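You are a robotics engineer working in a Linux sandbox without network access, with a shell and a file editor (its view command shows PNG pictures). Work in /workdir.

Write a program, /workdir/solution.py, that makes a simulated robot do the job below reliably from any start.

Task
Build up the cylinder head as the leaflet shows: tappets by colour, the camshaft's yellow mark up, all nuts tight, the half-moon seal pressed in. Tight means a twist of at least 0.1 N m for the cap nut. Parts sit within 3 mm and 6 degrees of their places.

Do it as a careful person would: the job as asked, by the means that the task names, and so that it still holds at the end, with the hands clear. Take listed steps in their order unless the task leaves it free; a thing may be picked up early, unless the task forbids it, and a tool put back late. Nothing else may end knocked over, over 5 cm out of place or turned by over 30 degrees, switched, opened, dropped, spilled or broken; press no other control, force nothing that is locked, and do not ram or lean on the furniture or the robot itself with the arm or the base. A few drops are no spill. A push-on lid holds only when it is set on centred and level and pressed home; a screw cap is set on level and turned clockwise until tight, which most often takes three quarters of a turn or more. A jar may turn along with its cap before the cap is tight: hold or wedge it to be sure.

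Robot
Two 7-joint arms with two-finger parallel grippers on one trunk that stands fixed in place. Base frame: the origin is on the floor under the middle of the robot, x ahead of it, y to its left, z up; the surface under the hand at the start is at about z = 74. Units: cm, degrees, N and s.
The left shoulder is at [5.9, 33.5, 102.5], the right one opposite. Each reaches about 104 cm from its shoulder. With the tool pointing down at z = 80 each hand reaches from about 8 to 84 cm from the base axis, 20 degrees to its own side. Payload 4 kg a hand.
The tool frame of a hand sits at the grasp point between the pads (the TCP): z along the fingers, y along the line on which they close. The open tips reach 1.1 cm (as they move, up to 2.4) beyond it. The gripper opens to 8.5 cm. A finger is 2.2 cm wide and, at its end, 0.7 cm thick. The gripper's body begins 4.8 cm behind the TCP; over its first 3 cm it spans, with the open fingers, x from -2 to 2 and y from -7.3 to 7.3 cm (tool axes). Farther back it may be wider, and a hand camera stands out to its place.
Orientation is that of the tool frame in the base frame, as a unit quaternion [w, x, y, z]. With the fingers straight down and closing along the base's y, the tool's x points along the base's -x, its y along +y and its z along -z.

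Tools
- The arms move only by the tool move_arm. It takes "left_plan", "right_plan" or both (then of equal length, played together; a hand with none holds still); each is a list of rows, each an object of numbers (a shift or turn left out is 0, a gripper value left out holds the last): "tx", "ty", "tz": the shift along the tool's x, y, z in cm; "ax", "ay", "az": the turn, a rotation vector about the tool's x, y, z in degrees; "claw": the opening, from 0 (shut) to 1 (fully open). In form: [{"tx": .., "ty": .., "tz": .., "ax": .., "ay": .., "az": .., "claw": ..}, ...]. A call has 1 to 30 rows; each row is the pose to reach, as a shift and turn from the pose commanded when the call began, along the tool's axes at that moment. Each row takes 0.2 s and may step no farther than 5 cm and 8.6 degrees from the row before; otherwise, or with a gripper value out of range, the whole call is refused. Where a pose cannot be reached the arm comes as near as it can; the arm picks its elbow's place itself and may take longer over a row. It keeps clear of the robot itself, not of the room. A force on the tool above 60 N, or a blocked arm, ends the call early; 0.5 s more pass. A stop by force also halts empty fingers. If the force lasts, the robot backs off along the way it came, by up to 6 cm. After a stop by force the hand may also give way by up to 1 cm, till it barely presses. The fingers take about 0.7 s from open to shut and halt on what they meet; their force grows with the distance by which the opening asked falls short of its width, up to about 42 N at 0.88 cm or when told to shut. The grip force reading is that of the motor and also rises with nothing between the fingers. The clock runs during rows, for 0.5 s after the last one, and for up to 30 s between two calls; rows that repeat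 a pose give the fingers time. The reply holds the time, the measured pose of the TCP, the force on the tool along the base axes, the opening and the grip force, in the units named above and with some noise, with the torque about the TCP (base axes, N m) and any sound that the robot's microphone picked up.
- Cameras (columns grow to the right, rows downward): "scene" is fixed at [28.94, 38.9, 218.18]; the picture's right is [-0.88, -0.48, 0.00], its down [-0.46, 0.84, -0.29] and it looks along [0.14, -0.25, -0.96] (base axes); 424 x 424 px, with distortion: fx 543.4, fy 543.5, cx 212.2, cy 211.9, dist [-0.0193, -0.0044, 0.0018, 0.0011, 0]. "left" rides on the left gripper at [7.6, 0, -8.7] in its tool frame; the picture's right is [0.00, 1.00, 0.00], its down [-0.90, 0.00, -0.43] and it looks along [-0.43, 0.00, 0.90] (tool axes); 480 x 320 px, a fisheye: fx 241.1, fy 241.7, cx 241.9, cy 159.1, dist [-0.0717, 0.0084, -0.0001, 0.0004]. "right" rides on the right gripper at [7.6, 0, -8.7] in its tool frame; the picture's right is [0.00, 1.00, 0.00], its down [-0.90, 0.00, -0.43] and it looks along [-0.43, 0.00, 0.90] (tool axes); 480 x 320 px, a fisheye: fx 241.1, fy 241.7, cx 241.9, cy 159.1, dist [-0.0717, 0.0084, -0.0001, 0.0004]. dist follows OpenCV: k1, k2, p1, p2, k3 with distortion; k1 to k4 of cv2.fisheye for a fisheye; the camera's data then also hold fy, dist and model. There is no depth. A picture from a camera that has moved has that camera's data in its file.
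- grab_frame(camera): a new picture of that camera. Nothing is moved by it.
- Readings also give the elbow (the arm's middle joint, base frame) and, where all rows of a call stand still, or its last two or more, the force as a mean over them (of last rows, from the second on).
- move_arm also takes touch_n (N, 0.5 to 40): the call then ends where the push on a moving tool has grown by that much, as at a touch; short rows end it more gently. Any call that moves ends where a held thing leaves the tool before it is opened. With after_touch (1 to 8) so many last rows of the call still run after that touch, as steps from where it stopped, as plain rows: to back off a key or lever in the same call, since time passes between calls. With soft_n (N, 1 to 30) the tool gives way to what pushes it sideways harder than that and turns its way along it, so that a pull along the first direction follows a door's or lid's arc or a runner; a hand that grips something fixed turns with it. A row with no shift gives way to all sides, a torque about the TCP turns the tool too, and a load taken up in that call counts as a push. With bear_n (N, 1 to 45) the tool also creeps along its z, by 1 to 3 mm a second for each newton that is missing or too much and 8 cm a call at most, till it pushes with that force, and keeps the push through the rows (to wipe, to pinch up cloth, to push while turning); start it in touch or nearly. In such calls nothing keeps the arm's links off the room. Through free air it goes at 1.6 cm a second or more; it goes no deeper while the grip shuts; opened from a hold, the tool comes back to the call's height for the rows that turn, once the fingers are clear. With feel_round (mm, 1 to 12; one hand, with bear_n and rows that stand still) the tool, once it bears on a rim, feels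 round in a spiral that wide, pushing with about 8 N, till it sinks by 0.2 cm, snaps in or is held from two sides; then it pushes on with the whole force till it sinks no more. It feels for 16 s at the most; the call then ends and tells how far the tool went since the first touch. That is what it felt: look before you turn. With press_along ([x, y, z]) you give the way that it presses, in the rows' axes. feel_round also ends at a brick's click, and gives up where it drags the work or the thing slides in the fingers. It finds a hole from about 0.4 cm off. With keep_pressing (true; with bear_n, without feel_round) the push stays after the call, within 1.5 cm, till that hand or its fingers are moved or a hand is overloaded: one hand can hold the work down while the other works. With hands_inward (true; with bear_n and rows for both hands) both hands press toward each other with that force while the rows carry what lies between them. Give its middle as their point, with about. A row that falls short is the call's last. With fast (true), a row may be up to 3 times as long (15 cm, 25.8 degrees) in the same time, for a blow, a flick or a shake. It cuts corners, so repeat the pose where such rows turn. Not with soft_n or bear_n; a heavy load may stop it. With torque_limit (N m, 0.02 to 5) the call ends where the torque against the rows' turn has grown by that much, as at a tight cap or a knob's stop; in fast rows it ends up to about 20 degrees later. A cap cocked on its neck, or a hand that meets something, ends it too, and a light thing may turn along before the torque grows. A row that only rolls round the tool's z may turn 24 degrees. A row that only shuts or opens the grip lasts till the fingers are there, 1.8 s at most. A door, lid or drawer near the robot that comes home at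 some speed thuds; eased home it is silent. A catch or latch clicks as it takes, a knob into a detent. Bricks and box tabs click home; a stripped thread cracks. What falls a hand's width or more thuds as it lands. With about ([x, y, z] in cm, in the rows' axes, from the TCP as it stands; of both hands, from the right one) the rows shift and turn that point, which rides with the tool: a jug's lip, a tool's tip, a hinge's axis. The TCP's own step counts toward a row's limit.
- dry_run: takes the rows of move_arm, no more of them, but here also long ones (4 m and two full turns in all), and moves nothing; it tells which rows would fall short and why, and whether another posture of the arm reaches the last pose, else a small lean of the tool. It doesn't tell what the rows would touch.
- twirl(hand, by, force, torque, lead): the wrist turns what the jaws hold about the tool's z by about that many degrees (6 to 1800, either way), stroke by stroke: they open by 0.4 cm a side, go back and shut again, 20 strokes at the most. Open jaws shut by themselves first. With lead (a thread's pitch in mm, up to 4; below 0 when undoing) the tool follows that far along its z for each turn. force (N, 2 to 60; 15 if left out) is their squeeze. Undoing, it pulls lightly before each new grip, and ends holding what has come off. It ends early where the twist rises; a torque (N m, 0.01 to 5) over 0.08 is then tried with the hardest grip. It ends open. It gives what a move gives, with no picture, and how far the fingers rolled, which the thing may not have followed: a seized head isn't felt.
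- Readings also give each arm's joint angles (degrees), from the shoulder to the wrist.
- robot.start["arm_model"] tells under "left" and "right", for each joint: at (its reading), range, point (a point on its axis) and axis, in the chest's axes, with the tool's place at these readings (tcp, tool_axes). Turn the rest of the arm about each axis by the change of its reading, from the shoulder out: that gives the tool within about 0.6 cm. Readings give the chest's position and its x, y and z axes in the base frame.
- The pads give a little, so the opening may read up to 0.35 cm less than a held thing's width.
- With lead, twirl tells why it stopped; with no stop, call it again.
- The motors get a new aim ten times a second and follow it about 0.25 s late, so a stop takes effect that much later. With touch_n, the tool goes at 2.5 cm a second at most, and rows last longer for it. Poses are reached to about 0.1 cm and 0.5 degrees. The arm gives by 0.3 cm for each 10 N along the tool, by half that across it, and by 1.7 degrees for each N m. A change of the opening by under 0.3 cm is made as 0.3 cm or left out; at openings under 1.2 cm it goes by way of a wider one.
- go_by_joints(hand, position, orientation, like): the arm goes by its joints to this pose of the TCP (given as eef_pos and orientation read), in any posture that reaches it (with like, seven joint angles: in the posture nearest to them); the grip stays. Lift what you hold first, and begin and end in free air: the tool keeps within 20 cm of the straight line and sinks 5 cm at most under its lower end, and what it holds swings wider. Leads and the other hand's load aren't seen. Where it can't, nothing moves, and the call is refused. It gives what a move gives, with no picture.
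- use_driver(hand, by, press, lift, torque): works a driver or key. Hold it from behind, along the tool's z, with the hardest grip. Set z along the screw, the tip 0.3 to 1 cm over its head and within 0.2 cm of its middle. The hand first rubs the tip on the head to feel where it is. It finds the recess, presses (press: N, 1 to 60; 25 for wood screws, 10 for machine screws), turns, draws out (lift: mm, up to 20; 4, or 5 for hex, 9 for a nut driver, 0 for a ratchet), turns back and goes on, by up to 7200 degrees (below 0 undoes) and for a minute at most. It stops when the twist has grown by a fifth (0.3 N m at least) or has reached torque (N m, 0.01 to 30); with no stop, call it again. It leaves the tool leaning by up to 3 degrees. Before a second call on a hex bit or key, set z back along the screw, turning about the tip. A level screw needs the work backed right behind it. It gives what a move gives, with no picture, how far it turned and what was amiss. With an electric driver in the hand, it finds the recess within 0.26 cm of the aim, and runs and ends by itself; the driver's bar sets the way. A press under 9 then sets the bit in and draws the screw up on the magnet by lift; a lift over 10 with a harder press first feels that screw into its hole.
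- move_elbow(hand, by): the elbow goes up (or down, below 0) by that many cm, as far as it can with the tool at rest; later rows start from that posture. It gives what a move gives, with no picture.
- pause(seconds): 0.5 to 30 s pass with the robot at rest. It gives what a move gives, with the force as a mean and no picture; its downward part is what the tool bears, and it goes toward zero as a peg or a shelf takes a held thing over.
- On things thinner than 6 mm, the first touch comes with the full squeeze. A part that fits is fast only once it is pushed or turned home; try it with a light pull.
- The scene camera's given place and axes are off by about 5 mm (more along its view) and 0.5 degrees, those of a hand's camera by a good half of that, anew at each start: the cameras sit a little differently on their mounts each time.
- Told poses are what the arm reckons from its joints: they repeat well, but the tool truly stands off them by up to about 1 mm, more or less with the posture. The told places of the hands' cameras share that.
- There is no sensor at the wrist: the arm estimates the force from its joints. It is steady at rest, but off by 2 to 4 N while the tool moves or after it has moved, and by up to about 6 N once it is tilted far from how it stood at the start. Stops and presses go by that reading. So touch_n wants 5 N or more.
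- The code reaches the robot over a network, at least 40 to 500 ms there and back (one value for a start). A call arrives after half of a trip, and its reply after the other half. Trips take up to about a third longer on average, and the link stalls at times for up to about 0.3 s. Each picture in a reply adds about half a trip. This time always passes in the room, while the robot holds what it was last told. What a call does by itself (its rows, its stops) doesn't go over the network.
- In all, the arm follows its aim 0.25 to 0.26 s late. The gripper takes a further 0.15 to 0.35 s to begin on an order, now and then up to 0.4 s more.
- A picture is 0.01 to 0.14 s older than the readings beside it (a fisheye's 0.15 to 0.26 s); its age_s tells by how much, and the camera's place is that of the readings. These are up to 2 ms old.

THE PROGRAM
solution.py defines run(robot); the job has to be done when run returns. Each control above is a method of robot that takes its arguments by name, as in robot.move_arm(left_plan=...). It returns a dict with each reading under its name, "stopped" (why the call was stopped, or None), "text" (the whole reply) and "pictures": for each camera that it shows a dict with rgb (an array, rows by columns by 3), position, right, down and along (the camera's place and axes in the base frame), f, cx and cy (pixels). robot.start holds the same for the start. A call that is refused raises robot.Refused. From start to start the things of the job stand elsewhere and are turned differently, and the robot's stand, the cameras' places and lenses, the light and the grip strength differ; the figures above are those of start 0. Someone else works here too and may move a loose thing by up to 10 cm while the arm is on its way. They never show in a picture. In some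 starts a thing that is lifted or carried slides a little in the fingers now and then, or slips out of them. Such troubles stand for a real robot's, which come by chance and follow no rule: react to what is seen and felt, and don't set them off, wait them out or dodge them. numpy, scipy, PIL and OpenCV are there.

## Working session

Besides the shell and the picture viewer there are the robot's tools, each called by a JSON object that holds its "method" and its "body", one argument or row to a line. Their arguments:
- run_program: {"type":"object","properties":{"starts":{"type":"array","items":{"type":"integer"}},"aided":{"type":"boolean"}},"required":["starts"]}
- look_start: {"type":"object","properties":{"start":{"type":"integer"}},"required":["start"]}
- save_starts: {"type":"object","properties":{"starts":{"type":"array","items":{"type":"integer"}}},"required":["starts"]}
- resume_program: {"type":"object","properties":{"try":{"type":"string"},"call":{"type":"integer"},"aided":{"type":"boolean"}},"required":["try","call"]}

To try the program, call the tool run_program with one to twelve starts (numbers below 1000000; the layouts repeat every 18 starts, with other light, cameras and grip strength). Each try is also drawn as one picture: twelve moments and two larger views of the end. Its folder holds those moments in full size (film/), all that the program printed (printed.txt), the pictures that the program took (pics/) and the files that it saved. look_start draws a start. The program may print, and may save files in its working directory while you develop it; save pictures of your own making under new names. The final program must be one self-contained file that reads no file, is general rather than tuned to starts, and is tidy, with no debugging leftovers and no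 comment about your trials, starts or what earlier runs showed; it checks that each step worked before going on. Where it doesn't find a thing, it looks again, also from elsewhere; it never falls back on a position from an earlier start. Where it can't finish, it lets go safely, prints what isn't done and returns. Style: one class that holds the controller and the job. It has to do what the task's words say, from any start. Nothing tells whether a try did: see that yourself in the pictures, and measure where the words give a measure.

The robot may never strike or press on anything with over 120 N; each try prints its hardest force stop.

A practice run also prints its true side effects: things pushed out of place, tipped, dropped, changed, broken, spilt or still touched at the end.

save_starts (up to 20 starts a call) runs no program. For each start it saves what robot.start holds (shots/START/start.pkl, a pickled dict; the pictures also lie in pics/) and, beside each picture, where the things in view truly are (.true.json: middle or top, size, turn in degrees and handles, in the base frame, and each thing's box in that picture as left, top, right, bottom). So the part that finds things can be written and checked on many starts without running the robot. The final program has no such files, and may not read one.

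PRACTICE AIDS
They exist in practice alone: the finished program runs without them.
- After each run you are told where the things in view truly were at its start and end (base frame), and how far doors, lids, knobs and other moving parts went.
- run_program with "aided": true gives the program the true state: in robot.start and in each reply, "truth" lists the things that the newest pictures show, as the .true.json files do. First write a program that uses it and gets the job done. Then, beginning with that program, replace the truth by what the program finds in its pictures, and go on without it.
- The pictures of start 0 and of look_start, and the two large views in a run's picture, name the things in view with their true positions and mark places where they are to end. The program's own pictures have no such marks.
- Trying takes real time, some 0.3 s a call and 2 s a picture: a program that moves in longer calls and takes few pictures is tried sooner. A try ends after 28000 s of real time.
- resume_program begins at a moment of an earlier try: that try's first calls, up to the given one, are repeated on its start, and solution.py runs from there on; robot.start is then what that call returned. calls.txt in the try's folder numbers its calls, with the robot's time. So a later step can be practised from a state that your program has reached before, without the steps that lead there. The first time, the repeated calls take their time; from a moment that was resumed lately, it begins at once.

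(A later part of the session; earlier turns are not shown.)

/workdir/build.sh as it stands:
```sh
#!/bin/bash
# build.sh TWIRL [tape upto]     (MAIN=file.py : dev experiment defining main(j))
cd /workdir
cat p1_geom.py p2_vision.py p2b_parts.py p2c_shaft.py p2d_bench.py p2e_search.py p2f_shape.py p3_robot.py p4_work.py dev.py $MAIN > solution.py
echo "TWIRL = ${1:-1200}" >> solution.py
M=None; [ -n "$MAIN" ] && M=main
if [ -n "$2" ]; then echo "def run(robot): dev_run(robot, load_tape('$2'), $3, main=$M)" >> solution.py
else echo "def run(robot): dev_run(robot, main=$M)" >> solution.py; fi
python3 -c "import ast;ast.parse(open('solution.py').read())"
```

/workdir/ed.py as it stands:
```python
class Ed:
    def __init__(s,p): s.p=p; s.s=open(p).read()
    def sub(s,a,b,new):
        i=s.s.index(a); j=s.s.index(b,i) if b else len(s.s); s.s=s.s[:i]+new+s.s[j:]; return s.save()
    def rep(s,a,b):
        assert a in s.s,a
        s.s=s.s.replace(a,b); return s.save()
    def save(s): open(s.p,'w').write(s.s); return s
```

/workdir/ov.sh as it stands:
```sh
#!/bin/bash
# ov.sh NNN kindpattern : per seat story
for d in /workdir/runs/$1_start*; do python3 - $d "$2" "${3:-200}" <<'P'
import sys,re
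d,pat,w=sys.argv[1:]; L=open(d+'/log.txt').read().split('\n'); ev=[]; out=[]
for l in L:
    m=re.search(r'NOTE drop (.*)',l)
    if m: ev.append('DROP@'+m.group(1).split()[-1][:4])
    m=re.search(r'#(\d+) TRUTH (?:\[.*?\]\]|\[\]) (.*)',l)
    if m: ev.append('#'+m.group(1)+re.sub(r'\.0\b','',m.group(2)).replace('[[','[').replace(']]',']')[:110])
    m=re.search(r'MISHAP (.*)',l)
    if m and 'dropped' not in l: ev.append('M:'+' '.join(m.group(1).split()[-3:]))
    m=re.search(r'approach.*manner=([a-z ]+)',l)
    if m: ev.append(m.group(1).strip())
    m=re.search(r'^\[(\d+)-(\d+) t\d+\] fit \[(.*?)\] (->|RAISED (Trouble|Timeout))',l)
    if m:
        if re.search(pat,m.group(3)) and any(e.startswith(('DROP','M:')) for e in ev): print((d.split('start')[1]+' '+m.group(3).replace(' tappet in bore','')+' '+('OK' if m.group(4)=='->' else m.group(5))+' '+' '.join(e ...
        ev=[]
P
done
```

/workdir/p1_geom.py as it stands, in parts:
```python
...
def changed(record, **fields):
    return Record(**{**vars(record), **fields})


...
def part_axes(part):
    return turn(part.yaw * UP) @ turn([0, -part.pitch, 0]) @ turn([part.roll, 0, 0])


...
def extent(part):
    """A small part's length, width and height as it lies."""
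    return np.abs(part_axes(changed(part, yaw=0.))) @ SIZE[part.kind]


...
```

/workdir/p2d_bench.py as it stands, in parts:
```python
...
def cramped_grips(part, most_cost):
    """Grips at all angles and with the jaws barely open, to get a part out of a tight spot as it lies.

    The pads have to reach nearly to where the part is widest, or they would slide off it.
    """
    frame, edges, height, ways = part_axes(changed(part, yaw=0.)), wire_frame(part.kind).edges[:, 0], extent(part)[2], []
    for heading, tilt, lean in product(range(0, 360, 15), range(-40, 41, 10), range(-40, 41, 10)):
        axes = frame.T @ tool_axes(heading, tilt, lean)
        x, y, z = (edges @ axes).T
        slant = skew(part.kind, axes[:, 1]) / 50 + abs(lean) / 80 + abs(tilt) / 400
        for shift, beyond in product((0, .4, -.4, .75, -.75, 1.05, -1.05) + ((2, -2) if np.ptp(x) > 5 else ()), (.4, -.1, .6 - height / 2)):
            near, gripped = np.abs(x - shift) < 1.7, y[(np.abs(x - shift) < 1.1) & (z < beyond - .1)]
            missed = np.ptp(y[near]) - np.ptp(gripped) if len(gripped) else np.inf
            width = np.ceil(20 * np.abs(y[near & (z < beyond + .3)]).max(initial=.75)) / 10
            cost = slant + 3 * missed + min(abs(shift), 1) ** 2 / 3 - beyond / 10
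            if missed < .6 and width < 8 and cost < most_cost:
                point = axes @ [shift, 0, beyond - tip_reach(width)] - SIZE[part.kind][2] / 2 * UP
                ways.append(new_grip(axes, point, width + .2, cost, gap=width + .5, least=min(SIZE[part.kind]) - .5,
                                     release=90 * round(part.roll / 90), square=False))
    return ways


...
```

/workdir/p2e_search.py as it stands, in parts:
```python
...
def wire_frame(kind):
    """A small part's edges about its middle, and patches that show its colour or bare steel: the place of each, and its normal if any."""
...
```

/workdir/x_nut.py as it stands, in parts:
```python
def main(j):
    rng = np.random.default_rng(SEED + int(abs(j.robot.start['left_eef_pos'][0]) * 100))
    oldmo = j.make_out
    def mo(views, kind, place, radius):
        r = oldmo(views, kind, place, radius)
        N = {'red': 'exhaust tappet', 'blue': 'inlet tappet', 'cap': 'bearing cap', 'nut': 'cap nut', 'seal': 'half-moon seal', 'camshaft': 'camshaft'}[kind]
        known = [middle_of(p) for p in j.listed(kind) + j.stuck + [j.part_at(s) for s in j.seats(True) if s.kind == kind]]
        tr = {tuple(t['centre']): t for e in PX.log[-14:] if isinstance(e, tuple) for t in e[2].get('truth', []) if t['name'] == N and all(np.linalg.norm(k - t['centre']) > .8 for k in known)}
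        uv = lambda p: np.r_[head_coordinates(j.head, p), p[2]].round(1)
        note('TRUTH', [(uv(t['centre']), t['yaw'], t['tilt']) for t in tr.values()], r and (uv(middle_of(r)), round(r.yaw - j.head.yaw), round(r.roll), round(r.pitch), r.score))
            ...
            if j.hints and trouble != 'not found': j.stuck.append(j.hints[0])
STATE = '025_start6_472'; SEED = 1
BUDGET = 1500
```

View /workdir/v/m.png

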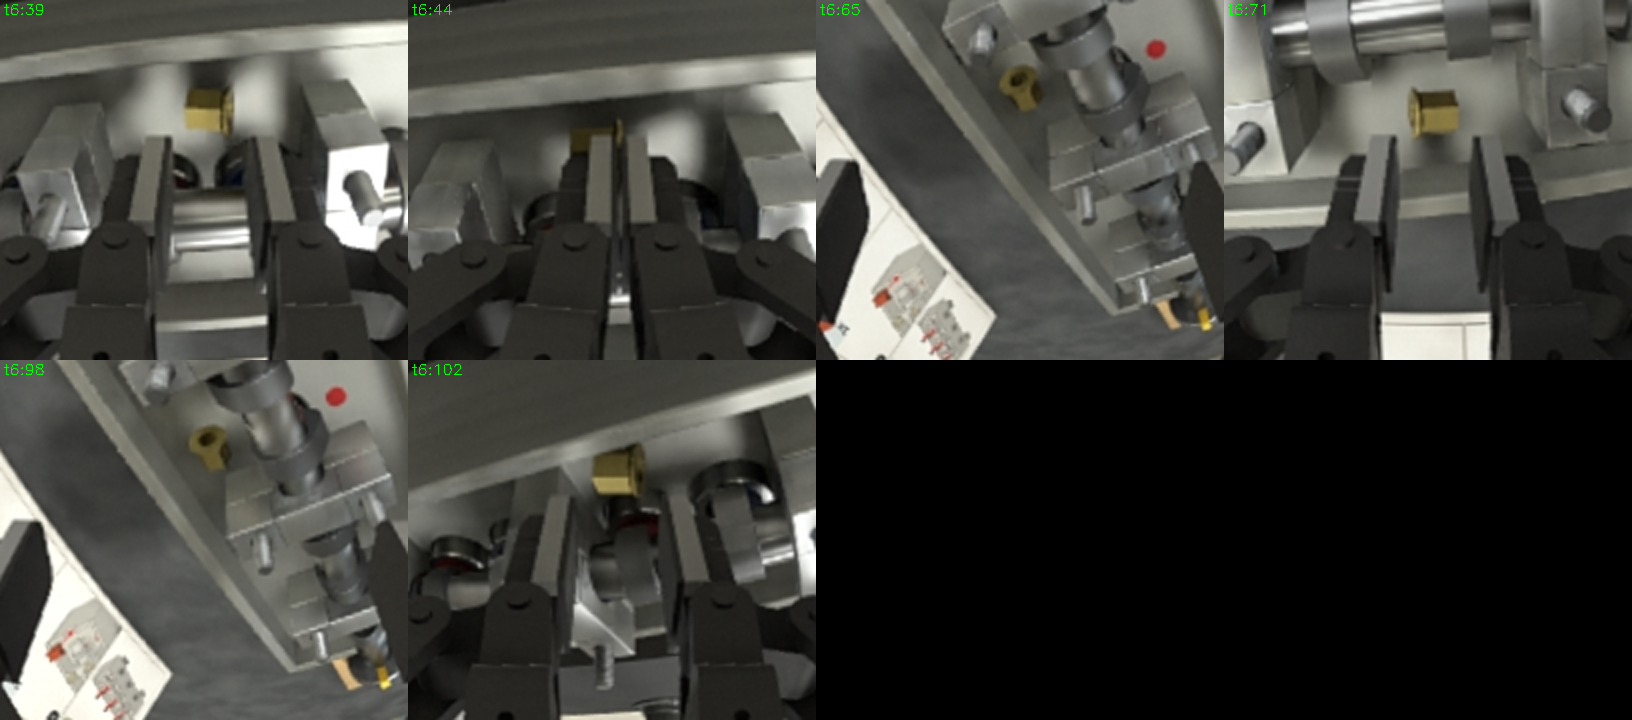

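```bash
cd /workdir; python3 - <<'P'
from ed import Ed
e=Ed('p2d_bench.py')
e.rep('''        for shift, beyond in product((0, .4, -.4, .75, -.75, 1.05, -1.05) + ((2, -2) if np.ptp(x) > 5 else ()), (.4, -.1, .6 - height / 2)):
''','''        for shift, beyond in product((0, .4, -.4, .75, -.75, 1.05, -1.05) + ((2, -2) if np.ptp(x) > 5 else ()), depths):
''')
e.rep('''    frame, edges, height, ways = part_axes(changed(part, yaw=0.)), wire_frame(part.kind).edges[:, 0], extent(part)[2], []
''','''    frame, edges, ways = part_axes(changed(part, yaw=0.)), wire_frame(part.kind).edges[:, 0], []
    depths = (.45, .2, 0) if part.kind == "nut" else (.4, -.1, .6 - extent(part)[2] / 2)
''')
e=Ed('x_nut.py').rep("STATE = '025_start6_472'; SEED = 1","STATE = None; SEED = 2").rep("BUDGET = 1500","BUDGET = 4800")
e.rep("SEED + int(abs(j.robot.start['left_eef_pos'][0]) * 100)","SEED if STATE else int(j.robot.start['pictures']['left']['rgb'].sum())")
P
MAIN=x_nut.py ./build.sh 60
```

```text
(no output)
```

{"method": "run_program", "body": {
  "starts": [101,104,107,110,113,116],
  "aided": true
}}

```text
start 101: the program ran to its end; ended at 3046 s after 1595 calls; force stops 0; side effects: none; picture: runs/028_start101/film.png
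truly, at the start (base frame, cm): inlet tappet middle [68.1, 14.0, 76.1], turned -98.0 degrees; exhaust tappet middle [44.1, 18.4, 75.3], turned -165.0 degrees; inlet tappet middle [51.4, 0.9, 75.3], turned -58.0 degrees; exhaust tappet middle [68.9, 19.4, 76.1], turned -98.0 degrees; inlet tappet middle [83.9, -2.8, 75.3], turned 32.0 degrees; exhaust tappet middle [61.8, 14.6, 76.1], turned -96.0 degrees; camshaft middle [38.9, -23.6, 75.9], turned -89.0 degrees; bearing cap middle [69.6, -16.0, 75.0], turned -4.0 degrees; bearing cap middle [37.5, -48.3, 75.0], turned 4.0 degrees; bearing cap middle [58.6, -63.4, 75.0], turned 153.0 degrees; cap nut middle [64.9, -37.5, 74.7], turned 78.0 degrees; cap nut middle [57.4, -38.2, 74.7], turned -51.0 degrees; cap nut middle [50.7, -40.6, 74.7], turned -1.0 degrees; cap nut middle [61.4, -43.1, 74.7], turned -83.0 degrees; cap nut middle [50.2, -48.7, 74.7], turned 71.0 degrees; cap nut middle [45.4, -53.5, 74.7], turned 104.0 degrees
truly, at the end (base frame, cm): inlet tappet middle [60.7, -15.2, 81.4], turned -26.0 degrees; inlet tappet middle [59.5, -23.9, 81.4], turned 14.0 degrees; exhaust tappet middle [60.0, -20.4, 81.4], turned -68.0 degrees; camshaft middle [60.7, -15.6, 84.2], turned -98.0 degrees; bearing cap middle [61.6, -9.1, 85.2], turned 83.0 degrees; bearing cap middle [60.4, -17.8, 85.2], turned 80.0 degrees; bearing cap middle [59.1, -26.4, 85.2], turned -98.0 degrees; cap nut middle [62.7, -13.6, 82.6], turned -85.0 degrees; cap nut middle [50.2, -48.7, 74.7], turned 71.0 degrees; cap nut middle [64.4, -12.9, 82.6], turned 83.0 degrees; half-moon seal middle [56.9, -52.1, 74.9], turned 37.0 degrees; cylinder head leaflet middle [87.6, -33.4, 87.3], turned -112.0 degrees
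          ^^^^^^^^^^^^^^^^^^^^^^^^^^^^
TimeoutError: budget

start 104: the program ran to its end; ended at 2986 s after 1665 calls; force stops 0; side effects: none; picture: runs/028_start104/film.png
truly, at the start (base frame, cm): inlet tappet middle [52.9, 21.8, 76.1], turned -78.0 degrees; exhaust tappet middle [45.5, 25.9, 76.1], turned -78.0 degrees; inlet tappet middle [54.6, 7.2, 75.3], turned -145.0 degrees; exhaust tappet middle [58.8, 30.8, 75.3], turned -177.0 degrees; inlet tappet middle [62.9, 14.7, 75.3], turned -45.0 degrees; exhaust tappet middle [46.6, 20.5, 76.1], turned -78.0 degrees; camshaft middle [40.4, -11.8, 77.4], turned -78.0 degrees; bearing cap middle [57.6, -60.0, 75.0], turned -32.0 degrees; bearing cap middle [79.5, -41.4, 75.0], turned 113.0 degrees; bearing cap middle [68.1, -6.6, 75.0], turned 13.0 degrees; cap nut middle [45.2, -32.0, 74.7], turned 47.0 degrees; cap nut middle [49.0, -35.5, 74.7], turned -20.0 degrees; cap nut middle [56.4, -40.9, 74.7], turned 56.0 degrees; cap nut middle [71.6, -37.6, 74.7], turned 129.0 degrees; cap nut middle [64.8, -42.2, 74.7], turned 18.0 degrees; half-moon seal middle [62.1, -50.9, 75.9], turned -78.0 degrees
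truly, at the end (base frame, cm): inlet tappet middle [57.8, -16.7, 81.4], turned -53.0 degrees; exhaust tappet middle [55.2, -4.5, 81.4], turned -146.0 degrees; inlet tappet middle [54.1, 0.5, 81.4], turned -158.0 degrees; exhaust tappet middle [57.1, -13.2, 81.4], turned -144.0 degrees; inlet tappet middle [56.0, -8.1, 81.4], turned -110.0 degrees; camshaft middle [56.1, -8.4, 84.2], turned -78.0 degrees; bearing cap middle [54.7, -2.0, 85.2], turned 102.0 degrees; bearing cap middle [58.3, -19.2, 85.2], turned 102.0 degrees; bearing cap middle [56.5, -10.7, 85.2], turned 103.0 degrees; cap nut middle [56.3, -25.0, 82.6], turned 111.0 degrees; cap nut middle [58.2, -24.6, 82.6], turned 133.0 degrees; cap nut middle [49.0, -35.5, 74.7], turned -20.0 degrees; cap nut middle [56.4, -40.9, 74.7], turned 56.0 degrees; cap nut middle [57.0, -23.2, 82.6], turned 174.0 degrees; cap nut middle [53.6, -9.5, 82.6], turned -48.0 degrees; half-moon seal middle [62.1, -50.9, 75.9], turned -78.0 degrees
          ^^^^^^^^^^^^^^^^^^^^^^^^^^^^
TimeoutError: budget

start 107: the program ran to its end; ended at 3149 s after 1532 calls; force stops 0; side effects: none; picture: runs/028_start107/film.png
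truly, at the start (base frame, cm): inlet tappet middle [71.4, 31.8, 76.1], turned -99.0 degrees; exhaust tappet middle [58.1, 36.6, 75.3], turned 76.0 degrees; inlet tappet middle [64.2, 27.3, 76.1], turned -99.0 degrees; exhaust tappet middle [70.5, 47.0, 75.3], turned 23.0 degrees; inlet tappet middle [77.2, 17.8, 75.3], turned 104.0 degrees; exhaust tappet middle [65.1, 33.0, 76.1], turned -94.0 degrees; camshaft middle [47.6, 4.9, 77.4], turned -99.0 degrees; bearing cap middle [76.3, -5.0, 75.0], turned 64.0 degrees; bearing cap middle [68.0, -19.5, 75.0], turned -124.0 degrees; bearing cap middle [74.3, -32.1, 75.0], turned -125.0 degrees; cap nut middle [54.0, -20.7, 74.7], turned -123.0 degrees; cap nut middle [48.7, -16.8, 74.7], turned 133.0 degrees; cap nut middle [60.7, -20.8, 74.7], turned -111.0 degrees; cap nut middle [38.5, -16.7, 74.7], turned -133.0 degrees; cap nut middle [62.8, -29.8, 74.7], turned 41.0 degrees; cap nut middle [40.8, -24.3, 74.7], turned -13.0 degrees
truly, at the end (base frame, cm): inlet tappet middle [62.1, -6.0, 81.4], turned -85.0 degrees; exhaust tappet middle [64.1, 6.3, 81.4], turned -24.0 degrees; inlet tappet middle [64.9, 11.5, 81.4], turned 132.0 degrees; exhaust tappet middle [61.3, -11.1, 81.4], turned 23.0 degrees; inlet tappet middle [63.5, 2.7, 81.4], turned 20.0 degrees; camshaft middle [63.5, 2.4, 84.2], turned -99.0 degrees; bearing cap middle [63.1, 0.2, 85.2], turned -99.0 degrees; bearing cap middle [64.5, 8.9, 85.2], turned 82.0 degrees; bearing cap middle [61.7, -8.5, 85.2], turned -99.0 degrees; cap nut middle [54.0, -20.7, 74.7], turned -123.0 degrees; cap nut middle [48.7, -16.8, 74.7], turned 133.0 degrees; cap nut middle [70.0, 13.1, 82.6], turned -103.0 degrees; cap nut middle [38.5, -16.7, 74.7],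 turned -133.0 degrees; cap nut middle [62.8, -29.8, 74.7], turned 41.0 degrees; cap nut middle [59.0, -13.6, 82.6], turned -133.0 degrees; half-moon seal middle [68.4, -40.9, 74.9], turned 173.0 degrees
          ^^^^^^^^^^^^^^^^^^^^^^^^^^^^
TimeoutError: budget

start 110: the program ran to its end; ended at 2987 s after 1557 calls; force stops 0; side effects: none; picture: runs/028_start110/film.png
truly, at the start (base frame, cm): inlet tappet middle [86.7, 22.4, 75.3], turned -53.0 degrees; exhaust tappet middle [63.7, 45.4, 75.3], turned -32.0 degrees; inlet tappet middle [63.1, 23.3, 76.1], turned -98.0 degrees; exhaust tappet middle [85.8, 41.2, 75.3], turned 84.0 degrees; inlet tappet middle [69.4, 22.4, 76.1], turned -98.0 degrees; exhaust tappet middle [63.9, 28.5, 76.1], turned -95.0 degrees; camshaft middle [47.1, 0.4, 77.4], turned -98.0 degrees; bearing cap middle [67.0, -26.0, 75.0], turned -90.0 degrees; bearing cap middle [69.1, -37.9, 75.0], turned 7.0 degrees; bearing cap middle [38.8, -38.4, 75.0], turned -7.0 degrees; cap nut middle [58.6, -21.8, 74.7], turned -95.0 degrees; cap nut middle [43.1, -22.6, 74.7], turned 117.0 degrees; cap nut middle [60.8, -29.8, 74.7], turned -131.0 degrees; cap nut middle [48.1, -20.8, 74.7], turned 105.0 degrees; cap nut middle [48.9, -37.0, 74.7], turned -141.0 degrees; cap nut middle [50.3, -45.4, 74.7], turned -90.0 degrees
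truly, at the end (base frame, cm): inlet tappet middle [63.0, -1.3, 81.4], turned -152.0 degrees; exhaust tappet middle [61.1, -15.2, 81.4], turned -40.0 degrees; inlet tappet middle [64.2, 7.4, 81.4], turned 167.0 degrees; exhaust tappet middle [63.5, 2.2, 81.4], turned -18.0 degrees; inlet tappet middle [61.8, -10.0, 81.4], turned -1.0 degrees; exhaust tappet middle [62.3, -6.5, 81.4], turned -141.0 degrees; camshaft middle [62.9, -1.8, 84.2], turned -98.0 degrees; bearing cap middle [62.7, -3.9, 85.2], turned -98.0 degrees; bearing cap middle [63.8, 4.8, 85.2], turned -98.0 degrees; bearing cap middle [61.5, -12.7, 85.2], turned 83.0 degrees; cap nut middle [59.6, -1.5, 82.6], turned 18.0 degrees; cap nut middle [43.1, -22.6, 74.7], turned 117.0 degrees; cap nut middle [60.8, -29.8, 74.7], turned -131.0 degrees; cap nut middle [48.1, -20.8, 74.7], turned 105.0 degrees; cap nut middle [48.9, -37.0, 74.7], turned -141.0 degrees; cap nut middle [59.4, -10.3, 82.6], turned 158.0 degrees
          ^^^^^^^^^^^^^^^^^^^^^^^^^^^^
TimeoutError: budget

start 113: the program ran to its end; ended at 2989 s after 1575 calls; force stops 0; side effects: none; picture: runs/028_start113/film.png
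truly, at the start (base frame, cm): inlet tappet middle [80.3, 10.5, 75.3], turned -139.0 degrees; exhaust tappet middle [61.3, 33.9, 76.1], turned -104.0 degrees; inlet tappet middle [58.6, 23.2, 76.1], turned -104.0 degrees; exhaust tappet middle [83.5, 23.9, 75.3], turned -98.0 degrees; exhaust tappet middle [60.0, 28.5, 76.1], turned -104.0 degrees; camshaft middle [40.2, 2.3, 77.4], turned -104.0 degrees; bearing cap middle [27.6, -41.6, 75.0], turned -153.0 degrees; bearing cap middle [36.5, -51.8, 75.0], turned -61.0 degrees; bearing cap middle [54.3, -38.0, 75.0], turned -62.0 degrees; cap nut middle [52.0, -25.1, 74.7], turned -43.0 degrees; cap nut middle [51.7, -21.0, 74.7], turned -21.0 degrees; cap nut middle [37.6, -28.0, 74.7], turned 67.0 degrees; cap nut middle [33.1, -20.9, 74.7], turned 173.0 degrees; cap nut middle [61.4, -30.7, 74.7], turned 79.0 degrees; cap nut middle [47.5, -26.6, 74.7], turned -109.0 degrees; half-moon seal middle [46.2, -36.6, 74.9], turned -67.0 degrees
truly, at the end (base frame, cm): exhaust tappet middle [52.4, -14.8, 81.4], turned 122.0 degrees; exhaust tappet middle [56.7, 2.3, 81.4], turned 176.0 degrees; inlet tappet middle [53.7, -9.8, 81.4], turned 177.0 degrees; exhaust tappet middle [54.5, -6.3, 81.4], turned 106.0 degrees; camshaft middle [55.7, -1.6, 84.2], turned -104.0 degrees; bearing cap middle [57.3, 4.8, 85.2], turned 76.0 degrees; bearing cap middle [53.0, -12.3, 85.2], turned 76.0 degrees; bearing cap middle [55.1, -3.8, 85.2], turned 76.0 degrees; cap nut middle [52.0, -25.1, 74.7], turned -43.0 degrees; cap nut middle [58.2, -2.7, 82.6], turned 72.0 degrees; cap nut middle [37.6, -28.0, 74.7], turned 67.0 degrees; cap nut middle [33.1, -20.9, 74.7], turned 173.0 degrees; cap nut middle [61.4, -30.7,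 74.7], turned 79.0 degrees; cap nut middle [47.5, -26.6, 74.7], turned -109.0 degrees; half-moon seal middle [46.2, -36.6, 74.9], turned -67.0 degrees; cylinder head leaflet middle [79.5, -20.8, 87.3], turned -108.0 degrees
          ^^^^^^^^^^^^^^^^^^^^^^^^^^^^
TimeoutError: budget

start 116: the program ran to its end; ended at 3034 s after 1549 calls; force stops 0; side effects: none; picture: runs/028_start116/film.png
truly, at the start (base frame, cm): inlet tappet middle [52.4, 46.4, 76.1], turned -77.0 degrees; exhaust tappet middle [29.2, 43.8, 75.3], turned 27.0 degrees; inlet tappet middle [53.9, 32.0, 75.3], turned 70.0 degrees; exhaust tappet middle [51.2, 51.7, 76.1], turned -77.0 degrees; inlet tappet middle [62.8, 43.7, 75.3], turned 38.0 degrees; exhaust tappet middle [46.4, 45.1, 76.1], turned -56.0 degrees; camshaft middle [40.2, 12.6, 77.4], turned -77.0 degrees; bearing cap middle [59.5, -36.0, 75.0], turned -1.0 degrees; bearing cap middle [65.1, -10.1, 75.0], turned -35.0 degrees; bearing cap middle [42.1, -14.7, 75.0], turned 125.0 degrees; cap nut middle [49.8, -12.5, 74.7], turned -69.0 degrees; cap nut middle [48.1, -8.5, 74.7], turned -107.0 degrees; cap nut middle [57.2, -13.0, 74.7], turned -30.0 degrees; cap nut middle [79.1, -20.5, 74.7], turned -33.0 degrees; cap nut middle [56.3, -5.7, 74.7], turned -115.0 degrees; half-moon seal middle [62.2, -26.2, 75.9], turned -77.0 degrees
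truly, at the end (base frame, cm): inlet tappet middle [53.9, 25.1, 81.4], turned -135.0 degrees; exhaust tappet middle [56.8, 11.4, 81.4], turned -78.0 degrees; inlet tappet middle [57.7, 7.9, 81.4], turned 16.0 degrees; exhaust tappet middle [58.8, 2.8, 81.4], turned 178.0 degrees; inlet tappet middle [55.7, 16.5, 81.4], turned -54.0 degrees; exhaust tappet middle [55.0, 20.0, 81.4], turned -143.0 degrees; camshaft middle [55.8, 16.0, 84.2], turned -77.0 degrees; bearing cap middle [54.4, 22.5, 85.2], turned -78.0 degrees; bearing cap middle [58.2, 5.3, 85.2], turned 104.0 degrees; bearing cap middle [56.3, 14.0, 85.2], turned 102.0 degrees; cap nut middle [67.9, -3.4, 74.7], turned 3.0 degrees; cap nut middle [49.8, -12.5, 74.7], turned -69.0 degrees; cap nut middle [48.1, -8.5, 74.7], turned -107.0 degrees; cap nut middle [57.2, -13.0, 74.7], turned -30.0 degrees; cap nut middle [62.9, 5.9, 82.5], turned 9.0 degrees; half-moon seal middle [62.2, -26.2, 75.9], turned -77.0 degrees
          ^^^^^^^^^^^^^^^^^^^^^^^^^^^^
TimeoutError: budget
```

```bash
cd /workdir; python3 ns.py 028 | grep -v "^[0-9]* #[0-9]* [-0-9.,]*z7[0-9.]* [^|]*OK$" | cut -c1-620
```

```text
101 #108 38.7,-18.1,z75.3 y25 r0 |38.7,-18.1,z75.3 y7 r0 indirect(1.2/.00) direct(1.2/.00) direct(1.2/.00) indirect(1.2/.00) direct(1.2/.00) indirect(1.2/.00) direct(1.2/.00) indirect(1.2/.00) direct(1.2/.00) indirect(1.2/.30) direct(1.2/.00) direct(1.2/.00) direct(1.2/.00) direct(1.2/.00) M: for the bearing cap 3 |3.0,8.8,z75.0 y94 r0 cr(.3/.34) |20.8,-14.4,z75.0 y140 r0 direct(1.2/.00) direct(.34/.00) OK
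101 #598 -12.2,-3.4 y124 r90 feel(.05/.10) OK
101 #632 -7.0,4.4 y-169 r90 |-7.0,4.3 y-167 r90 push(.17/.06) |-6.4,4.1 y-162 r90 push(.2/.29) |-6.4,4.1 y-162 r90 push(.15/.35) |-5.5,3.8 y-157 r90 anyhow(.0/-.02) OK
101 #768 4.6,1.9 y104 r90 drag(.28/.33) |4.5,1.8 y105 r90 drag(.2/.41) |4.5,1.7 y104 r90 drag(.17/.41) |4.5,1.7 y102 r90 anyhow(-.25/.49) met0.88 |4.4,1.8 y105 r90 drag(.18/.41) |4.4,1.7 y105 r90 drag(.19/.41) |4.4,1.7 y104 r90 drag(.18/.41) |4.4,1.6 y103 r90 anyhow(-.22/1.21) met1.21 |4.5,1.7 y105 r90 anyhow(-.28/.58) met2.17 |4.4,1.6 y103 r90 anyhow(-.28/1.32) met2.22 GAVE UP
101 #1050 11.8,-2.2 y-160 r-180 cr(.16/.36) OK
101 #1083 -6.2,-2.8 y-40 r90 feel(.01/.19) OK
101 #1117 2.5,3.2 y44 r180 |2.4,3.2 y51 r180 drag(.2/.08) |3.3,4.1 y17 r-180 feel(.01/.01) met1.39 |3.3,4.1 y55 r-180 drag(.28/.00) |3.9,3.6 y113 r180 feel(.04/.03) met1.32 |3.9,3.6 y53 r180 anyhow(-.11/.01) met1.37 |3.9,3.6 y-11 r180 feel(.04/.08) met1.11 |3.9,3.6 y173 r-180 drag(.17/.08) |3.3,4.2 y-123 r-180 feel(.05/.00) OK
101 #1361 -2.1,-2.6 y-166 r90 |-1.9,-2.7 y-161 r90 drag(.19/.41) |-2.2,-3.4 y-170 r90 drag(.17/.08) |-2.3,-4.1 y186 r90 push(.18/.18) |-3.3,-3.5 y-164 r90 cr(.27/.73) OK
101 #1495 6.8,3.7 y-87 r90 |6.7,3.7 y-84 r90 push(.22/.71) |6.6,3.6 y-90 r90 drag(.15/.08) |6.0,3.6 y-92 r90 push(.17/.71) |5.5,3.3 y-95 r90 ...
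104 #146 30.8,-11.4,z75.3 y-15 r0 direct(1.2/.00) indirect(1.2/.00) direct(1.2/.00) direct(1.2/.00) direct(1.2/.00) indirect(.87/.55) direct(1.2/.00) direct(1.2/.00) direct(1.2/.00) M: not under the fingers |-43.9,-11.7,z75.0 y49 r0 |-43.9,-11.8,z75.0 y49 r0 |None [[[-43.8,-11.8,75.0],-29.0,0]] indirect(1.2/.10) direct(1.2/.00) indirect(.31/.25) direct(1.2/.00) direct(1.2/.00) indirect(.33/.25) OK
104 #614 -0.5,-3.6,z86.9 y124 r0 direct(.4/.00) OK
104 #646 -13.9,-2.5 y-157 r90 drag(.24/.16) |-14.2,-3.1 y-156 r90 push(.17/.34) |-14.1,-4.0 y-151 r90 push(.17/.21) |-14.3,-4.1 y-153 r90 anyhow(-.26/-.04) met2.01 |-14.2,-4.1 y-159 r90 drag(.4/.08) |-13.8,-3.5 y-152 r90 push(.16/.35) |-13.9,-3.8 y-150 r90 push(.42/.52) |-13.9,-3.7 y-153 r90 anyhow(-.28/.10) met1.79 |-13.9,-3.7 y-155 r90 push(.6/.39) |-14.0,-3.7 y-154 r90 drag(.41/.16) GAVE UP
104 #938 1.7,-2.5 y-88 r90 anyhow(-.25/1.26) met1.53 |1.7,-2.5 y-90 r90 anyhow(-.25/1.26) met1.59 |1.6,-2.5 y-91 r90 anyhow(-.25/1.24) met1.44 |1.6,-2.5 y-87 r90 anyhow(-.3/1.26) met1.53 |1.6,-2.5 y-89 r90 anyhow(-.29/1.26) met1.35 |1.6,-2.5 y-85 r90 M: gripped where it lies GAVE UP
104 #1116 13.9,-3.1 y117 r180 drag(.55/.16) |12.8,-3.3 y121 r180 feel(.12/.03) OK
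104 #1179 6.0,3.4 y7 r90 push(.22/-.03) |4.9,3.4 y1 r90 cr(.39/.33) OK
104 #1237 13.8,-4.3 y-92 r90 drag(.32/.08) |12.8,-4.2 y-91 r90 cr(.17/.69) M:ped out of the fingers |22.7,-15.7,z74.9 y-33 r90 |22.7,-15.9,z74.9 y-33 r90 indirect(1.2/.31) OK
104 #1353 5.2,3.7 y-69 r0 cr(.27/1.27) OK
104 #1388 -12.8,-1.7 y155 r90 push(.19/.62) |-13.1,-1.6 y158 r90 push(.17/.79) |-13.1,-1.7 y154 r90 push(.16/.79) |-13.3,-1.5 y156 r90 anyhow(-.28/.71) met0.82 |-13.3,-1.4 y153 r90 push(.18/.67) |-14.1,-1.2 y-19 r90 anyhow(-.28/.29) met1.8 |-14.2,-1.2 y162 r90 push(.17/.34) |-14.1,-1.6 y153 r90 anyhow(-.25/.44) met0.78 |-14.1,-1.6 y154 r90 anyhow(-.29/.45) met2.27 |-14.1,-1.6 y153 r90 anyhow(-.23/.95) met1.62 GAVE UP
107 #129 -30.8,-11.8,z75.3 y26 r0 |-30.8,-11.8,z75.3 y-6 r0 direct(1.2/.00) indirect(1.2/.00) direct(1.2/.00) direct(1.2/.00) direct(1.2/.00) direct(1.2/.00) indirect(1.2/.35) direct(1.2/.00) direct(1.2/.00) direct(1.2/.00) indirect(1.14/.10) direct(1.2/.00) M: for the bearing cap 2 |-3.0,13.8,z75.0 y163 r0 cr(1.2/1.31) |-21.3,13.5,z75.0 y-162 r0 direct(1.2/.00) direct(1.2/.00) OK
107 #589 -2.3,3.0 y-12 r0 drag(.24/.08) |-5.3,3.0 y-22 r0 feel(.1/.77) OK
107 #649 -13.5,-2.0 y46 r90 drag(.29/.41) |-13.5,-2.0 y45 r90 drag(.19/.33) |-13.5,-1.9 y45 r90 drag(.25/.33) |-13.6,-1.8 y44 r90 anyhow(-.23/.01) met1.98 |-13.6,-1.9 y44 r90 push(.15/.93) |-13.6,-1.8 y42 r90 push(.16/.93) |-13.6,-1.8 y44 r90 drag(.23/.33) |-14.2,-2.5 y52 r90 anyhow(-.2/.01) met1.94 |-14.2,-2.5 y53 r90 push(.7/.15) |-14.2,-1.8 y52 r90 anyhow(-.29/.05) met2.19 GAVE UP
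107 #945 -14.3,3.1 y0 r0 feel(.0/.74) met2.17 |-14.3,3.1 y-7 r0 drag(.33/.08) |-12.4,3.2 y111 r0 cr(.3/.58) OK
107 #1034 7.3,-4.5 y-75 r90 |7.3,-4.5 y-75 r90 feel(.01/1.21) met1.62 |7.3,-4.5 y-75 r90 push(.18/.43) |5.4,-4.1 y-84 r90 cr(.28/.70) OK
107 #1143 2.4,-11.9,z74.9 y-43 r90 |2.5,-11.9,z74.9 y-49 r90 cr(.17/1.09) op0.0 |2.4,-11.9,z74.9 y-59 r90 cr(.33/.86) op0.0 |3.1,-12.0,z74.9 y-71 r90 feel(1.2/-.02) OK
107 #1266 13.9,4.6 y-6 r90 drag(.23/.08) |13.8,4.7 y-3 r90 drag(.22/.16) |13.8,4.7 y-4 r90 drag(.31/.41) |13.9,4.7 y-7 r90 anyhow(-.27/.36) met1.71 |13.9,4.7 y-7 r90 drag(.31/.41) |13.8,4.7 y-6 r90 drag(.24/.41) |13.8,4.7 y-8 r90 drag(.27/.41) |13.9,4.7 y-5 r90 anyhow(-.26/.61) met1.85 |13.9,4.7 y-6 r90 drag(.32/.41) |14.0,4.7 y-5 r90 drag(.21/.16) GAVE UP
110 #172 27.9,-20.0,z75.3 y-4 r0 |27.9,-20.0,z75.3 y17 r0 indirect(1.2/.00) direct(1.2/.00) indirect(1.2/.00) direct(1.2/.00) direct(1.2/.00) indirect(1.2/.20) direct(1.2/.00) indirect(1.2/.20) direct(1.2/.00) direct(1.2/.00) direct(1.2/.00) indirect(1.2/.00) direct(1.01/.00) indirect(1.2/.10) direct(1.2/.00) direct(.33/.00) OK
110 #601 -7.1,-2.9 y158 r0 drag(.36/.41) |-5.4,-2.9 y37 r0 cr(.29/.63) OK
110 #660 -6.3,-2.4 y-14 r90 |-6.4,-2.4 y-13 r90 push(.54/.32) |-6.3,-2.3 y-9 r90 push(.6/.29) |-6.8,-2.3 y-8 r90 anyhow(-.21/1.72) met3.64 |-6.8,-2.3 y-4 r90 anyhow(-.3/1.72) met3.65 |-6.8,-2.3 y-7 r90 anyhow(-.26/1.77) met1.47 |-6.9,-2.3 y-8 r90 anyhow(-.3/1.85) met2.2 |-6.8,-2.3 y-7 r90 anyhow(-.27/1.77) met1.48 |-6.8,-2.3 y-4 r90 anyhow(-.27/1.72) met3.66 |-6.8,-2.3 y-8 r90 anyhow(-.27/1.85) met2.06 |-6.8,-2.3 y-4 r90 M: gripped where it lies GAVE UP
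110 #967 -2.1,-3.9 y105 r0 push(.23/.29) |-3.0,-3.2 y-70 r0 feel(.01/.60) OK
110 #1029 3.7,-2.7 y-23 r90 cr(.31/.40) OK
110 #1062 4.6,-1.7 y-68 r90 drag(.2/.41) |4.7,-1.7 y113 r90 drag(.19/.41) |5.2,-2.0 y-65 r90 drag(.31/.41) |6.3,-2.4 y110 r90 drag(.42/.41) |6.2,-2.4 y110 r90 drag(.15/.08) |6.0,-2.2 y-69 r90 drag(.23/.33) |5.9,-2.2 y106 r90 push(.17/.09) |5.3,-2.1 y-73 r90 anyhow(-.2/.35) met0.21 |5.3,-2.2 y112 r90 anyhow(-.14/.15) met0.49 |5.2,-2.2 y-75 r90 feel(.03/.73) OK
110 #1338 12.5,-3.3 y-79 r90 cr(.18/.38) OK
110 #1371 2.0,-3.3 y27 r90 |2.0,-3.3 y31 r90 push(.17/1.05) |2.0,-3.3 y30 r90 push(.16/1.05) |2.0,-3.3 y31 r90 push(.18/1.05) |2.0,-3.3 y33 r90 anyhow(-.29/.10) met2.01 |2.0,-3.3 y29 r90 push(.17/1.05) |1.9,-3.3 y28 r90 drag(.39/.33) |1.9,-3.3 y29 r90 ...
113 #269 21.6,25.9,z75.3 y33 r0 |21.6,25.9,z75.3 y4 r0 indirect(1.2/.20) direct(1.2/.00) direct(1.2/.00) M:ped out of the fingers direct(1.2/.00) direct(1.2/.00) direct(1.2/.00) |None [[[-43.3,-17.6,75.0],-153.0,0]] |None [[[-43.3,-17.6,75.0],-153.0,0]] |None [[[-43.3,-17.6,75.0],-153.0,0]] |None [[[-43.3,-17.6,75.0],-153.0,0]] |None [[[-43.3,-17.6,75.0],-153.0,0]] |None [[[-43.3,-17.6,75.0],-153.0,0]] |None [[[-43.3,-17.6,75.0],-153.0,0]] |None [[[-43.3,-17.6,75.0],-153.0,0]] |-43.4,-17.8,z75.0 y132 r0 |-43.4,-17.5,z75.0 y131 r0 indirect(1.2/.20) M:ped out of the fingers |-48.2,-7.6,z75.0 y168 r0 direct(1.2/.00)
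113 #831 11.0,-4.7 y-121 r90 push(.33/.08) |10.4,-4.5 y-118 r90 push(.25/.03) |12.7,-4.1 y-101 r90 cr(.18/.70) OK
113 #918 12.4,-2.1 y14 r180 feel(.05/.24) OK
113 #952 6.3,-3.4 y-90 r90 push(.16/.94) |6.4,-3.5 y-89 r90 push(.16/.66) |6.4,-3.5 y-90 r90 push(.22/1.03) |6.4,-3.5 y-90 r90 anyhow(-.14/.01) met1.29 |6.4,-3.5 y-90 r90 push(.16/.66) |5.9,-3.3 y-92 r90 push(.23/-.03) |5.0,-3.0 y-96 r90 feel(.22/.48) OK
113 #1151 -6.5,-2.6 y-30 r0 drag(.24/.16) |-5.4,-3.6 y-81 r0 cr(.25/.68) OK
113 #1213 12.6,-2.9 y-13 r90 cr(.19/.03) OK
113 #1246 6.8,-4.2 y-147 r90 |6.7,-4.2 y-145 r90 push(.22/.09) |4.6,-4.0 y-159 r90 cr(.51/.71) OK
113 #1329 1.7,3.6 y82 r90 |1.8,3.6 y80 r90 push(.21/.66) |2.0,3.4 y81 r90 push(.52/.23) |1.9,3.2 y79 r90 push(.65/.29) |1.9,3.3 y82 r90 anyhow(-.21/-.04) met1.92 |1.9,3.3 y82 r90 push(.19/.43) |1.9,3.2 y81 r90 push(.2/.37) |1.9,2.7 y82 r90 anyhow(-.28/1.19) met0.72 |1.9,2.8 y84 r90 anyhow(-.28/1.04) met0.67 |1.8,2.8 y84 r90 ...
116 #152 32.5,3.2,z76.1 y117 r0 direct(1.2/.00) direct(1.2/.00) indirect(1.2/.45) direct(1.2/.00) M:as slid in the fingers direct(1.2/.00) indirect(1.2/.10) direct(1.2/.00) direct(1.2/.00) op3.0 op2.96 |-49.3,-7.8,z75.0 y75 r0 indirect(1.2/.00) direct(1.2/.00) M:ped out of the fingers |-24.1,-20.9,z75.0 y45 r0 direct(1.2/.00) direct(1.2/.00) direct(.72/.00) indirect(1.2/.20) OK
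116 #561 -4.6,-1.8 y-51 r0 drag(.34/.33) |-4.6,-3.1 y-160 r0 cr(.25/.65) OK
116 #623 -5.2,-2.0 y148 r90 drag(.17/.41) |-4.5,-2.8 y144 r90 feel(.07/.65) OK
116 #684 4.2,2.2 y-158 r90 feel(.09/.96) OK
116 #718 2.7,2.2,z82.9 y81 r45 drag(.21/.33) |2.7,2.3,z82.9 y80 r43 drag(.32/.33) |2.7,2.3,z82.9 y86 r42 drag(.18/.66) |2.6,2.2,z82.9 y85 r42 anyhow(-.22/.86) OK
116 #829 -2.2,-2.9 y127 r180 drag(.34/.16) |-4.9,-2.9 y-3 r180 cr(.19/.05) OK
116 #889 -2.9,2.2 y-107 r90 push(.27/.15) |-3.5,2.1 y-114 r90 drag(.26/.41) |-3.1,2.1 y-117 r90 feel(.03/.36) OK
116 #975 11.1,2.3 y-188 r90 push(.63/.18) |10.6,2.3 y-183 r90 anyhow(-.29/1.26) met1.5 |10.6,2.3 y-180 r90 anyhow(-.29/1.35) met1.85 |10.6,2.3 y-182 r90 anyhow(-.26/1.40) met2.17 |10.6,2.3 y-181 r90 anyhow(-.29/1.40) met2.28 |10.6,2.3 y-180 r90 anyhow(-.3/1.35) met2.22 |10.6,2.3 y-183 r90 anyhow(-.24/1.35) met1.91 |10.6,2.3 y-186 r90 anyhow(-.2/1.26) met1.65 |10.6,2.3 y-182 r90 anyhow(-.28/1.90) met2.34 |10.5,2.3 y-176 r90 anyhow(-.28/1.43) met2.19 GAVE UP
116 #1269 -6.3,4.5 y80 r90 push(.21/.06) |-7.4,4.2 y62 r90 push(.22/.35) |-4.4,4.4 y57 r90 cr(.18/1.11) OK
116 #1361 -12.2,-2.6 y162 r90 cr(.15/.60) OK
116 #1395 -12.9,4.7 y-27 r0 feel(.06/.75) met1.79 |-12.9,4.7 y90 r0 push(.48/.15) |-12.2,4.8 y-29 r0 feel(.05/.79) met1.7 |-12.1,4.8 y90 r0 anyhow(-.29/.10) met1.75 |-12.2,4.8 y83 r0 feel(.03/.72) met1.32 |-12.1,4.8 y25 r0 push(.27/.30) ...
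```

```bash
cd /workdir; ./ov.sh 028 '.' 260 | grep -v "OK direct$" | grep -v "OK indirect direct$"; grep -n "^parts\|^hints" runs/028_start113/log.txt | cut -c1-900; grep -E "TRUTH|made out" runs/028_start113/log.txt | sed -n 7,40p | cut -c1-150
```

```text
101 red 1 OK direct M:under the fingers #108[38.7,-18.1,75.3],25,0,0,0.51] #128[38.7,-18.1,75.3],7,0,0,0.54] indirect direct
101 bearing cap 3 OK M:bearing cap 3 #501[3,8.8,75],94,0,0,0.27] cramped #537[20.8,-14.4,75],140,0,0,0.27] direct
104 blue 2 OK indirect M:it was seen #146[30.8,-11.4,75.3],-15,0,0,0.51] direct
104 bearing cap 1 OK direct M:under the fingers #391[-43.9,-11.7,75],49,0,0,0.26] #411[-43.9,-11.8,75],49,0,0,0.23] #431None indirect direct
107 red 1 OK indirect direct M:under the fingers #129[-30.8,-11.8,75.3],26,0,0,0.59] #150[-30.8,-11.8,75.3],-6,0,0,0.56] direct
107 bearing cap 2 OK M:bearing cap 2 #492[-3,13.8,75],163,0,0,0.32] cramped #529[-21.3,13.5,75],-162,0,0,0.28] direct
110 blue 2 OK indirect direct M:under the fingers #172[27.9,-20,75.3],-4,0,0,0.55] #192[27.9,-20,75.3],17,0,0,0.59] indirect direct
113 red 5 OK indirect direct M:in the fingers direct
113 blue 6 OK indirect M:under the fingers #269[21.6,25.9,75.3],33,0,0,0.6] #290[21.6,25.9,75.3],4,0,0,0.57] indirect direct
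113 camshaft OK direct M:of the fingers direct
113 bearing cap 3 OK #552None #571None #592None #612None #631None #652None #673None #693None #714[-43.4,-17.8,75],132,0,0,0.24] #734[-43.4,-17.5,75],131,0,0,0.35] indirect M:of the fingers #769[-48.2,-7.6,75],168,0,0,0.27] direct
116 blue 6 OK M:it was seen #152[32.5,3.2,76.1],117,0,0,0.5] direct
116 blue 2 OK indirect direct M:in the fingers direct
116 bearing cap 2 OK #397[-49.3,-7.8,75],75,0,0,0.26] indirect direct M:of the fingers #448[-24.1,-20.9,75],45,0,0,0.29] direct
4:parts {camshaft [40.85,4.32,77.11] yaw=76.2 pitch=-0.22 score=0.19} {red [59.96,28.48,77.4] yaw=-148.01} {red [83.51,23.88,76.6] yaw=172.81} {red [61.32,33.79,77.4] yaw=123.64} {blue [69.36,5.09,76.6] yaw=90.0} {blue [80.34,10.48,76.6] yaw=165.0} {blue [58.65,23.17,77.4] yaw=113.65} {cap [54.37,-37.97,76.0] yaw=28.0} {cap [36.58,-51.82,76.0] yaw=28.61} {nut [61.43,-30.68,75.4] yaw=179.17} {nut [33.15,-20.87,75.4] yaw=-168.33} {nut [47.54,-26.62,75.4] yaw=92.68} {nut [37.63,-28.07,75.4] yaw=111.58} {nut [52.06,-25.23,75.4] yaw=164.15} {nut [51.75,-20.98,75.4] yaw=59.42} {seal [46.27,-36.58,75.9] yaw=-154.67}
5:hints 
135:parts {nut [61.43,-30.68,75.4] yaw=179.17} {nut [33.15,-20.87,75.4] yaw=-168.33} {nut [47.54,-26.62,75.4] yaw=92.68} {nut [37.63,-28.07,75.4] yaw=111.58} {nut [52.06,-25.23,75.4] yaw=164.15} {nut [51.75,-20.98,75.4] yaw=59.42} {seal [46.27,-36.58,75.9] yaw=-154.67}
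136:hints {camshaft [40.69,4.3,83.03] yaw=76.19 roll=2.0 score=0.19 followed=False} {blue [80.36,10.41,76.6] yaw=153.94 followed=True} {cap [27.79,-41.66,76.2] yaw=117.56 followed=False}
      #552 TRUTH [[[-43.3,-17.6,75.0],-153.0,0]] None
      #571 made out [55.64,-14.26,0.0] 6 []
      #571 made out [55.64,-14.26,0.0] 6 [{cap [53.9,-9.13,86.72] yaw=84.95 roll=180 pitch=37.74 score=0.12}]
      #571 TRUTH [[[-43.3,-17.6,75.0],-153.0,0]] None
      #592 made out [37.21,-9.64,0.0] 6 [{cap [27.78,-9.31,74.9] yaw=74.25 roll=90 score=0.1},{cap [28.3,-7.37,74.9] yaw=75.71 roll=90 score=0.1},{cap
      #592 made out [37.21,-9.64,0.0] 6 [{cap [41.05,-11.71,75.24] yaw=61.46 roll=27.88 pitch=24.29 score=0.05},{cap [32.98,-10.62,77.22] yaw=166.6 ro
      #592 TRUTH [[[-43.3,-17.6,75.0],-153.0,0]] None
      #612 made out [42.07,9.76,0.0] 6 [{cap [33.99,16.76,74.47] yaw=73.88 roll=90 score=0.1},{cap [30.09,7.01,75.72] yaw=77.64 roll=-90 pitch=-13.13 
      #612 made out [42.07,9.76,0.0] 6 [{cap [45.43,10.25,77.12] yaw=173.63 roll=180 pitch=57.6 score=0.04},{cap [46.43,9.87,75.36] yaw=128.59 roll=-1
      #612 TRUTH [[[-43.3,-17.6,75.0],-153.0,0]] None
      #631 made out [78.93,0.53,0.0] 6 [{cap [66.33,-0.91,75.19] yaw=173.01 score=0.08},{cap [67.09,1.45,76.0] yaw=162.22 score=0.08},{cap [66.45,0.32
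      #631 made out [78.93,0.53,0.0] 6 []
      #631 TRUTH [[[-43.3,-17.6,75.0],-153.0,0]] None
      #652 made out [74.08,-18.87,0.0] 6 [{cap [66.4,-17.47,74.67] yaw=163.34 roll=90 pitch=-5.46 score=0.09},{cap [65.77,-19.55,74.71] yaw=164.3 roll
      #652 made out [74.08,-18.87,0.0] 6 []
      #652 TRUTH [[[-43.3,-17.6,75.0],-153.0,0]] None
      #673 made out [50.79,-33.66,0.0] 6 [{cap [62.97,-29.95,75.51] yaw=120.46 roll=90 score=0.06},{cap [48.63,-40.5,76.0] yaw=113.03 score=0.05},{cap
      #673 made out [50.79,-33.66,0.0] 6 [{cap [45.63,-39.54,76.03] yaw=156.54 roll=90 pitch=-47.83 score=0.11},{cap [45.32,-41.5,76.23] yaw=156.96 ro
      #673 TRUTH [[[-43.3,-17.6,75.0],-153.0,0]] None
      #693 made out [65.36,24.55,0.0] 6 [{cap [57.96,16.19,76.0] yaw=92.6 score=0.11},{cap [59.47,15.37,74.9] yaw=18.89 roll=-90 score=0.08},{cap [60.
      #693 made out [65.36,24.55,0.0] 6 [{cap [68.71,17.63,76.21] yaw=52.19 roll=48.43 pitch=-29.68 score=0.06},{cap [67.64,16.56,74.79] yaw=44.5 roll
      #693 TRUTH [[[-43.3,-17.6,75.0],-153.0,0]] None
      #714 made out [32.36,-29.04,0.0] 6 [{cap [27.4,-41.64,76.0] yaw=118.14 score=0.24},{cap [27.56,-41.56,74.0] yaw=119.08 roll=-180 score=0.18},{ca
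      #714 TRUTH [[[-43.3,-17.6,75.0],-153.0,0]] [[-43.4,-17.8,75.0],132,0,0,0.24]
      #734 made out [27.4,-41.64,76.0] 6 [{cap [27.68,-41.72,76.0] yaw=117.04 score=0.35},{cap [27.72,-41.72,74.0] yaw=117.28 roll=180 score=0.3},{cap
      #734 TRUTH [[[-43.3,-17.6,75.0],-153.0,0]] [[-43.4,-17.5,75.0],131,0,0,0.35]
      #769 made out [36.33,-48.67,86.27] 6 [{cap [36.13,-48.79,76.0] yaw=154.02 score=0.27},{cap [36.48,-47.89,74.9] yaw=154.08 roll=90 score=0.23},{c
      #769 TRUTH [[[-48.2,-7.7,75.0],-117.0,0]] [[-48.2,-7.6,75.0],168,0,0,0.27]
      #831 made out [55.82,6.45,91.59] 6 [{nut [52.81,8.43,82.7] yaw=-135.53 roll=90 score=0.38},{nut [53.83,7.51,82.7] yaw=49.25 roll=90 score=0.36},
      #831 made out [55.82,6.45,91.59] 6 [{nut [52.81,8.42,82.7] yaw=-134.82 roll=90 score=0.38},{nut [53.86,7.46,82.7] yaw=48.15 roll=90 score=0.36},
      #831 TRUTH [[[11.0,-4.7,82.6],-143.0,93]] [[11.0,-4.7,82.7],-121,90,0,0.38]
      #858 made out [52.81,8.42,82.7] 6 [{nut [52.78,7.87,82.7] yaw=-133.4 roll=90 score=0.38},{nut [53.86,6.93,82.7] yaw=49.18 roll=90 score=0.33},{n
      #858 made out [52.81,8.42,82.7] 6 [{nut [52.76,7.85,82.7] yaw=-131.84 roll=90 score=0.39},{nut [53.8,6.99,82.7] yaw=46.88 roll=90 score=0.33},{n
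      #858 TRUTH [[[10.5,-4.6,82.6],-142.0,93]] [[10.4,-4.5,82.7],-118,90,0,0.39]
```

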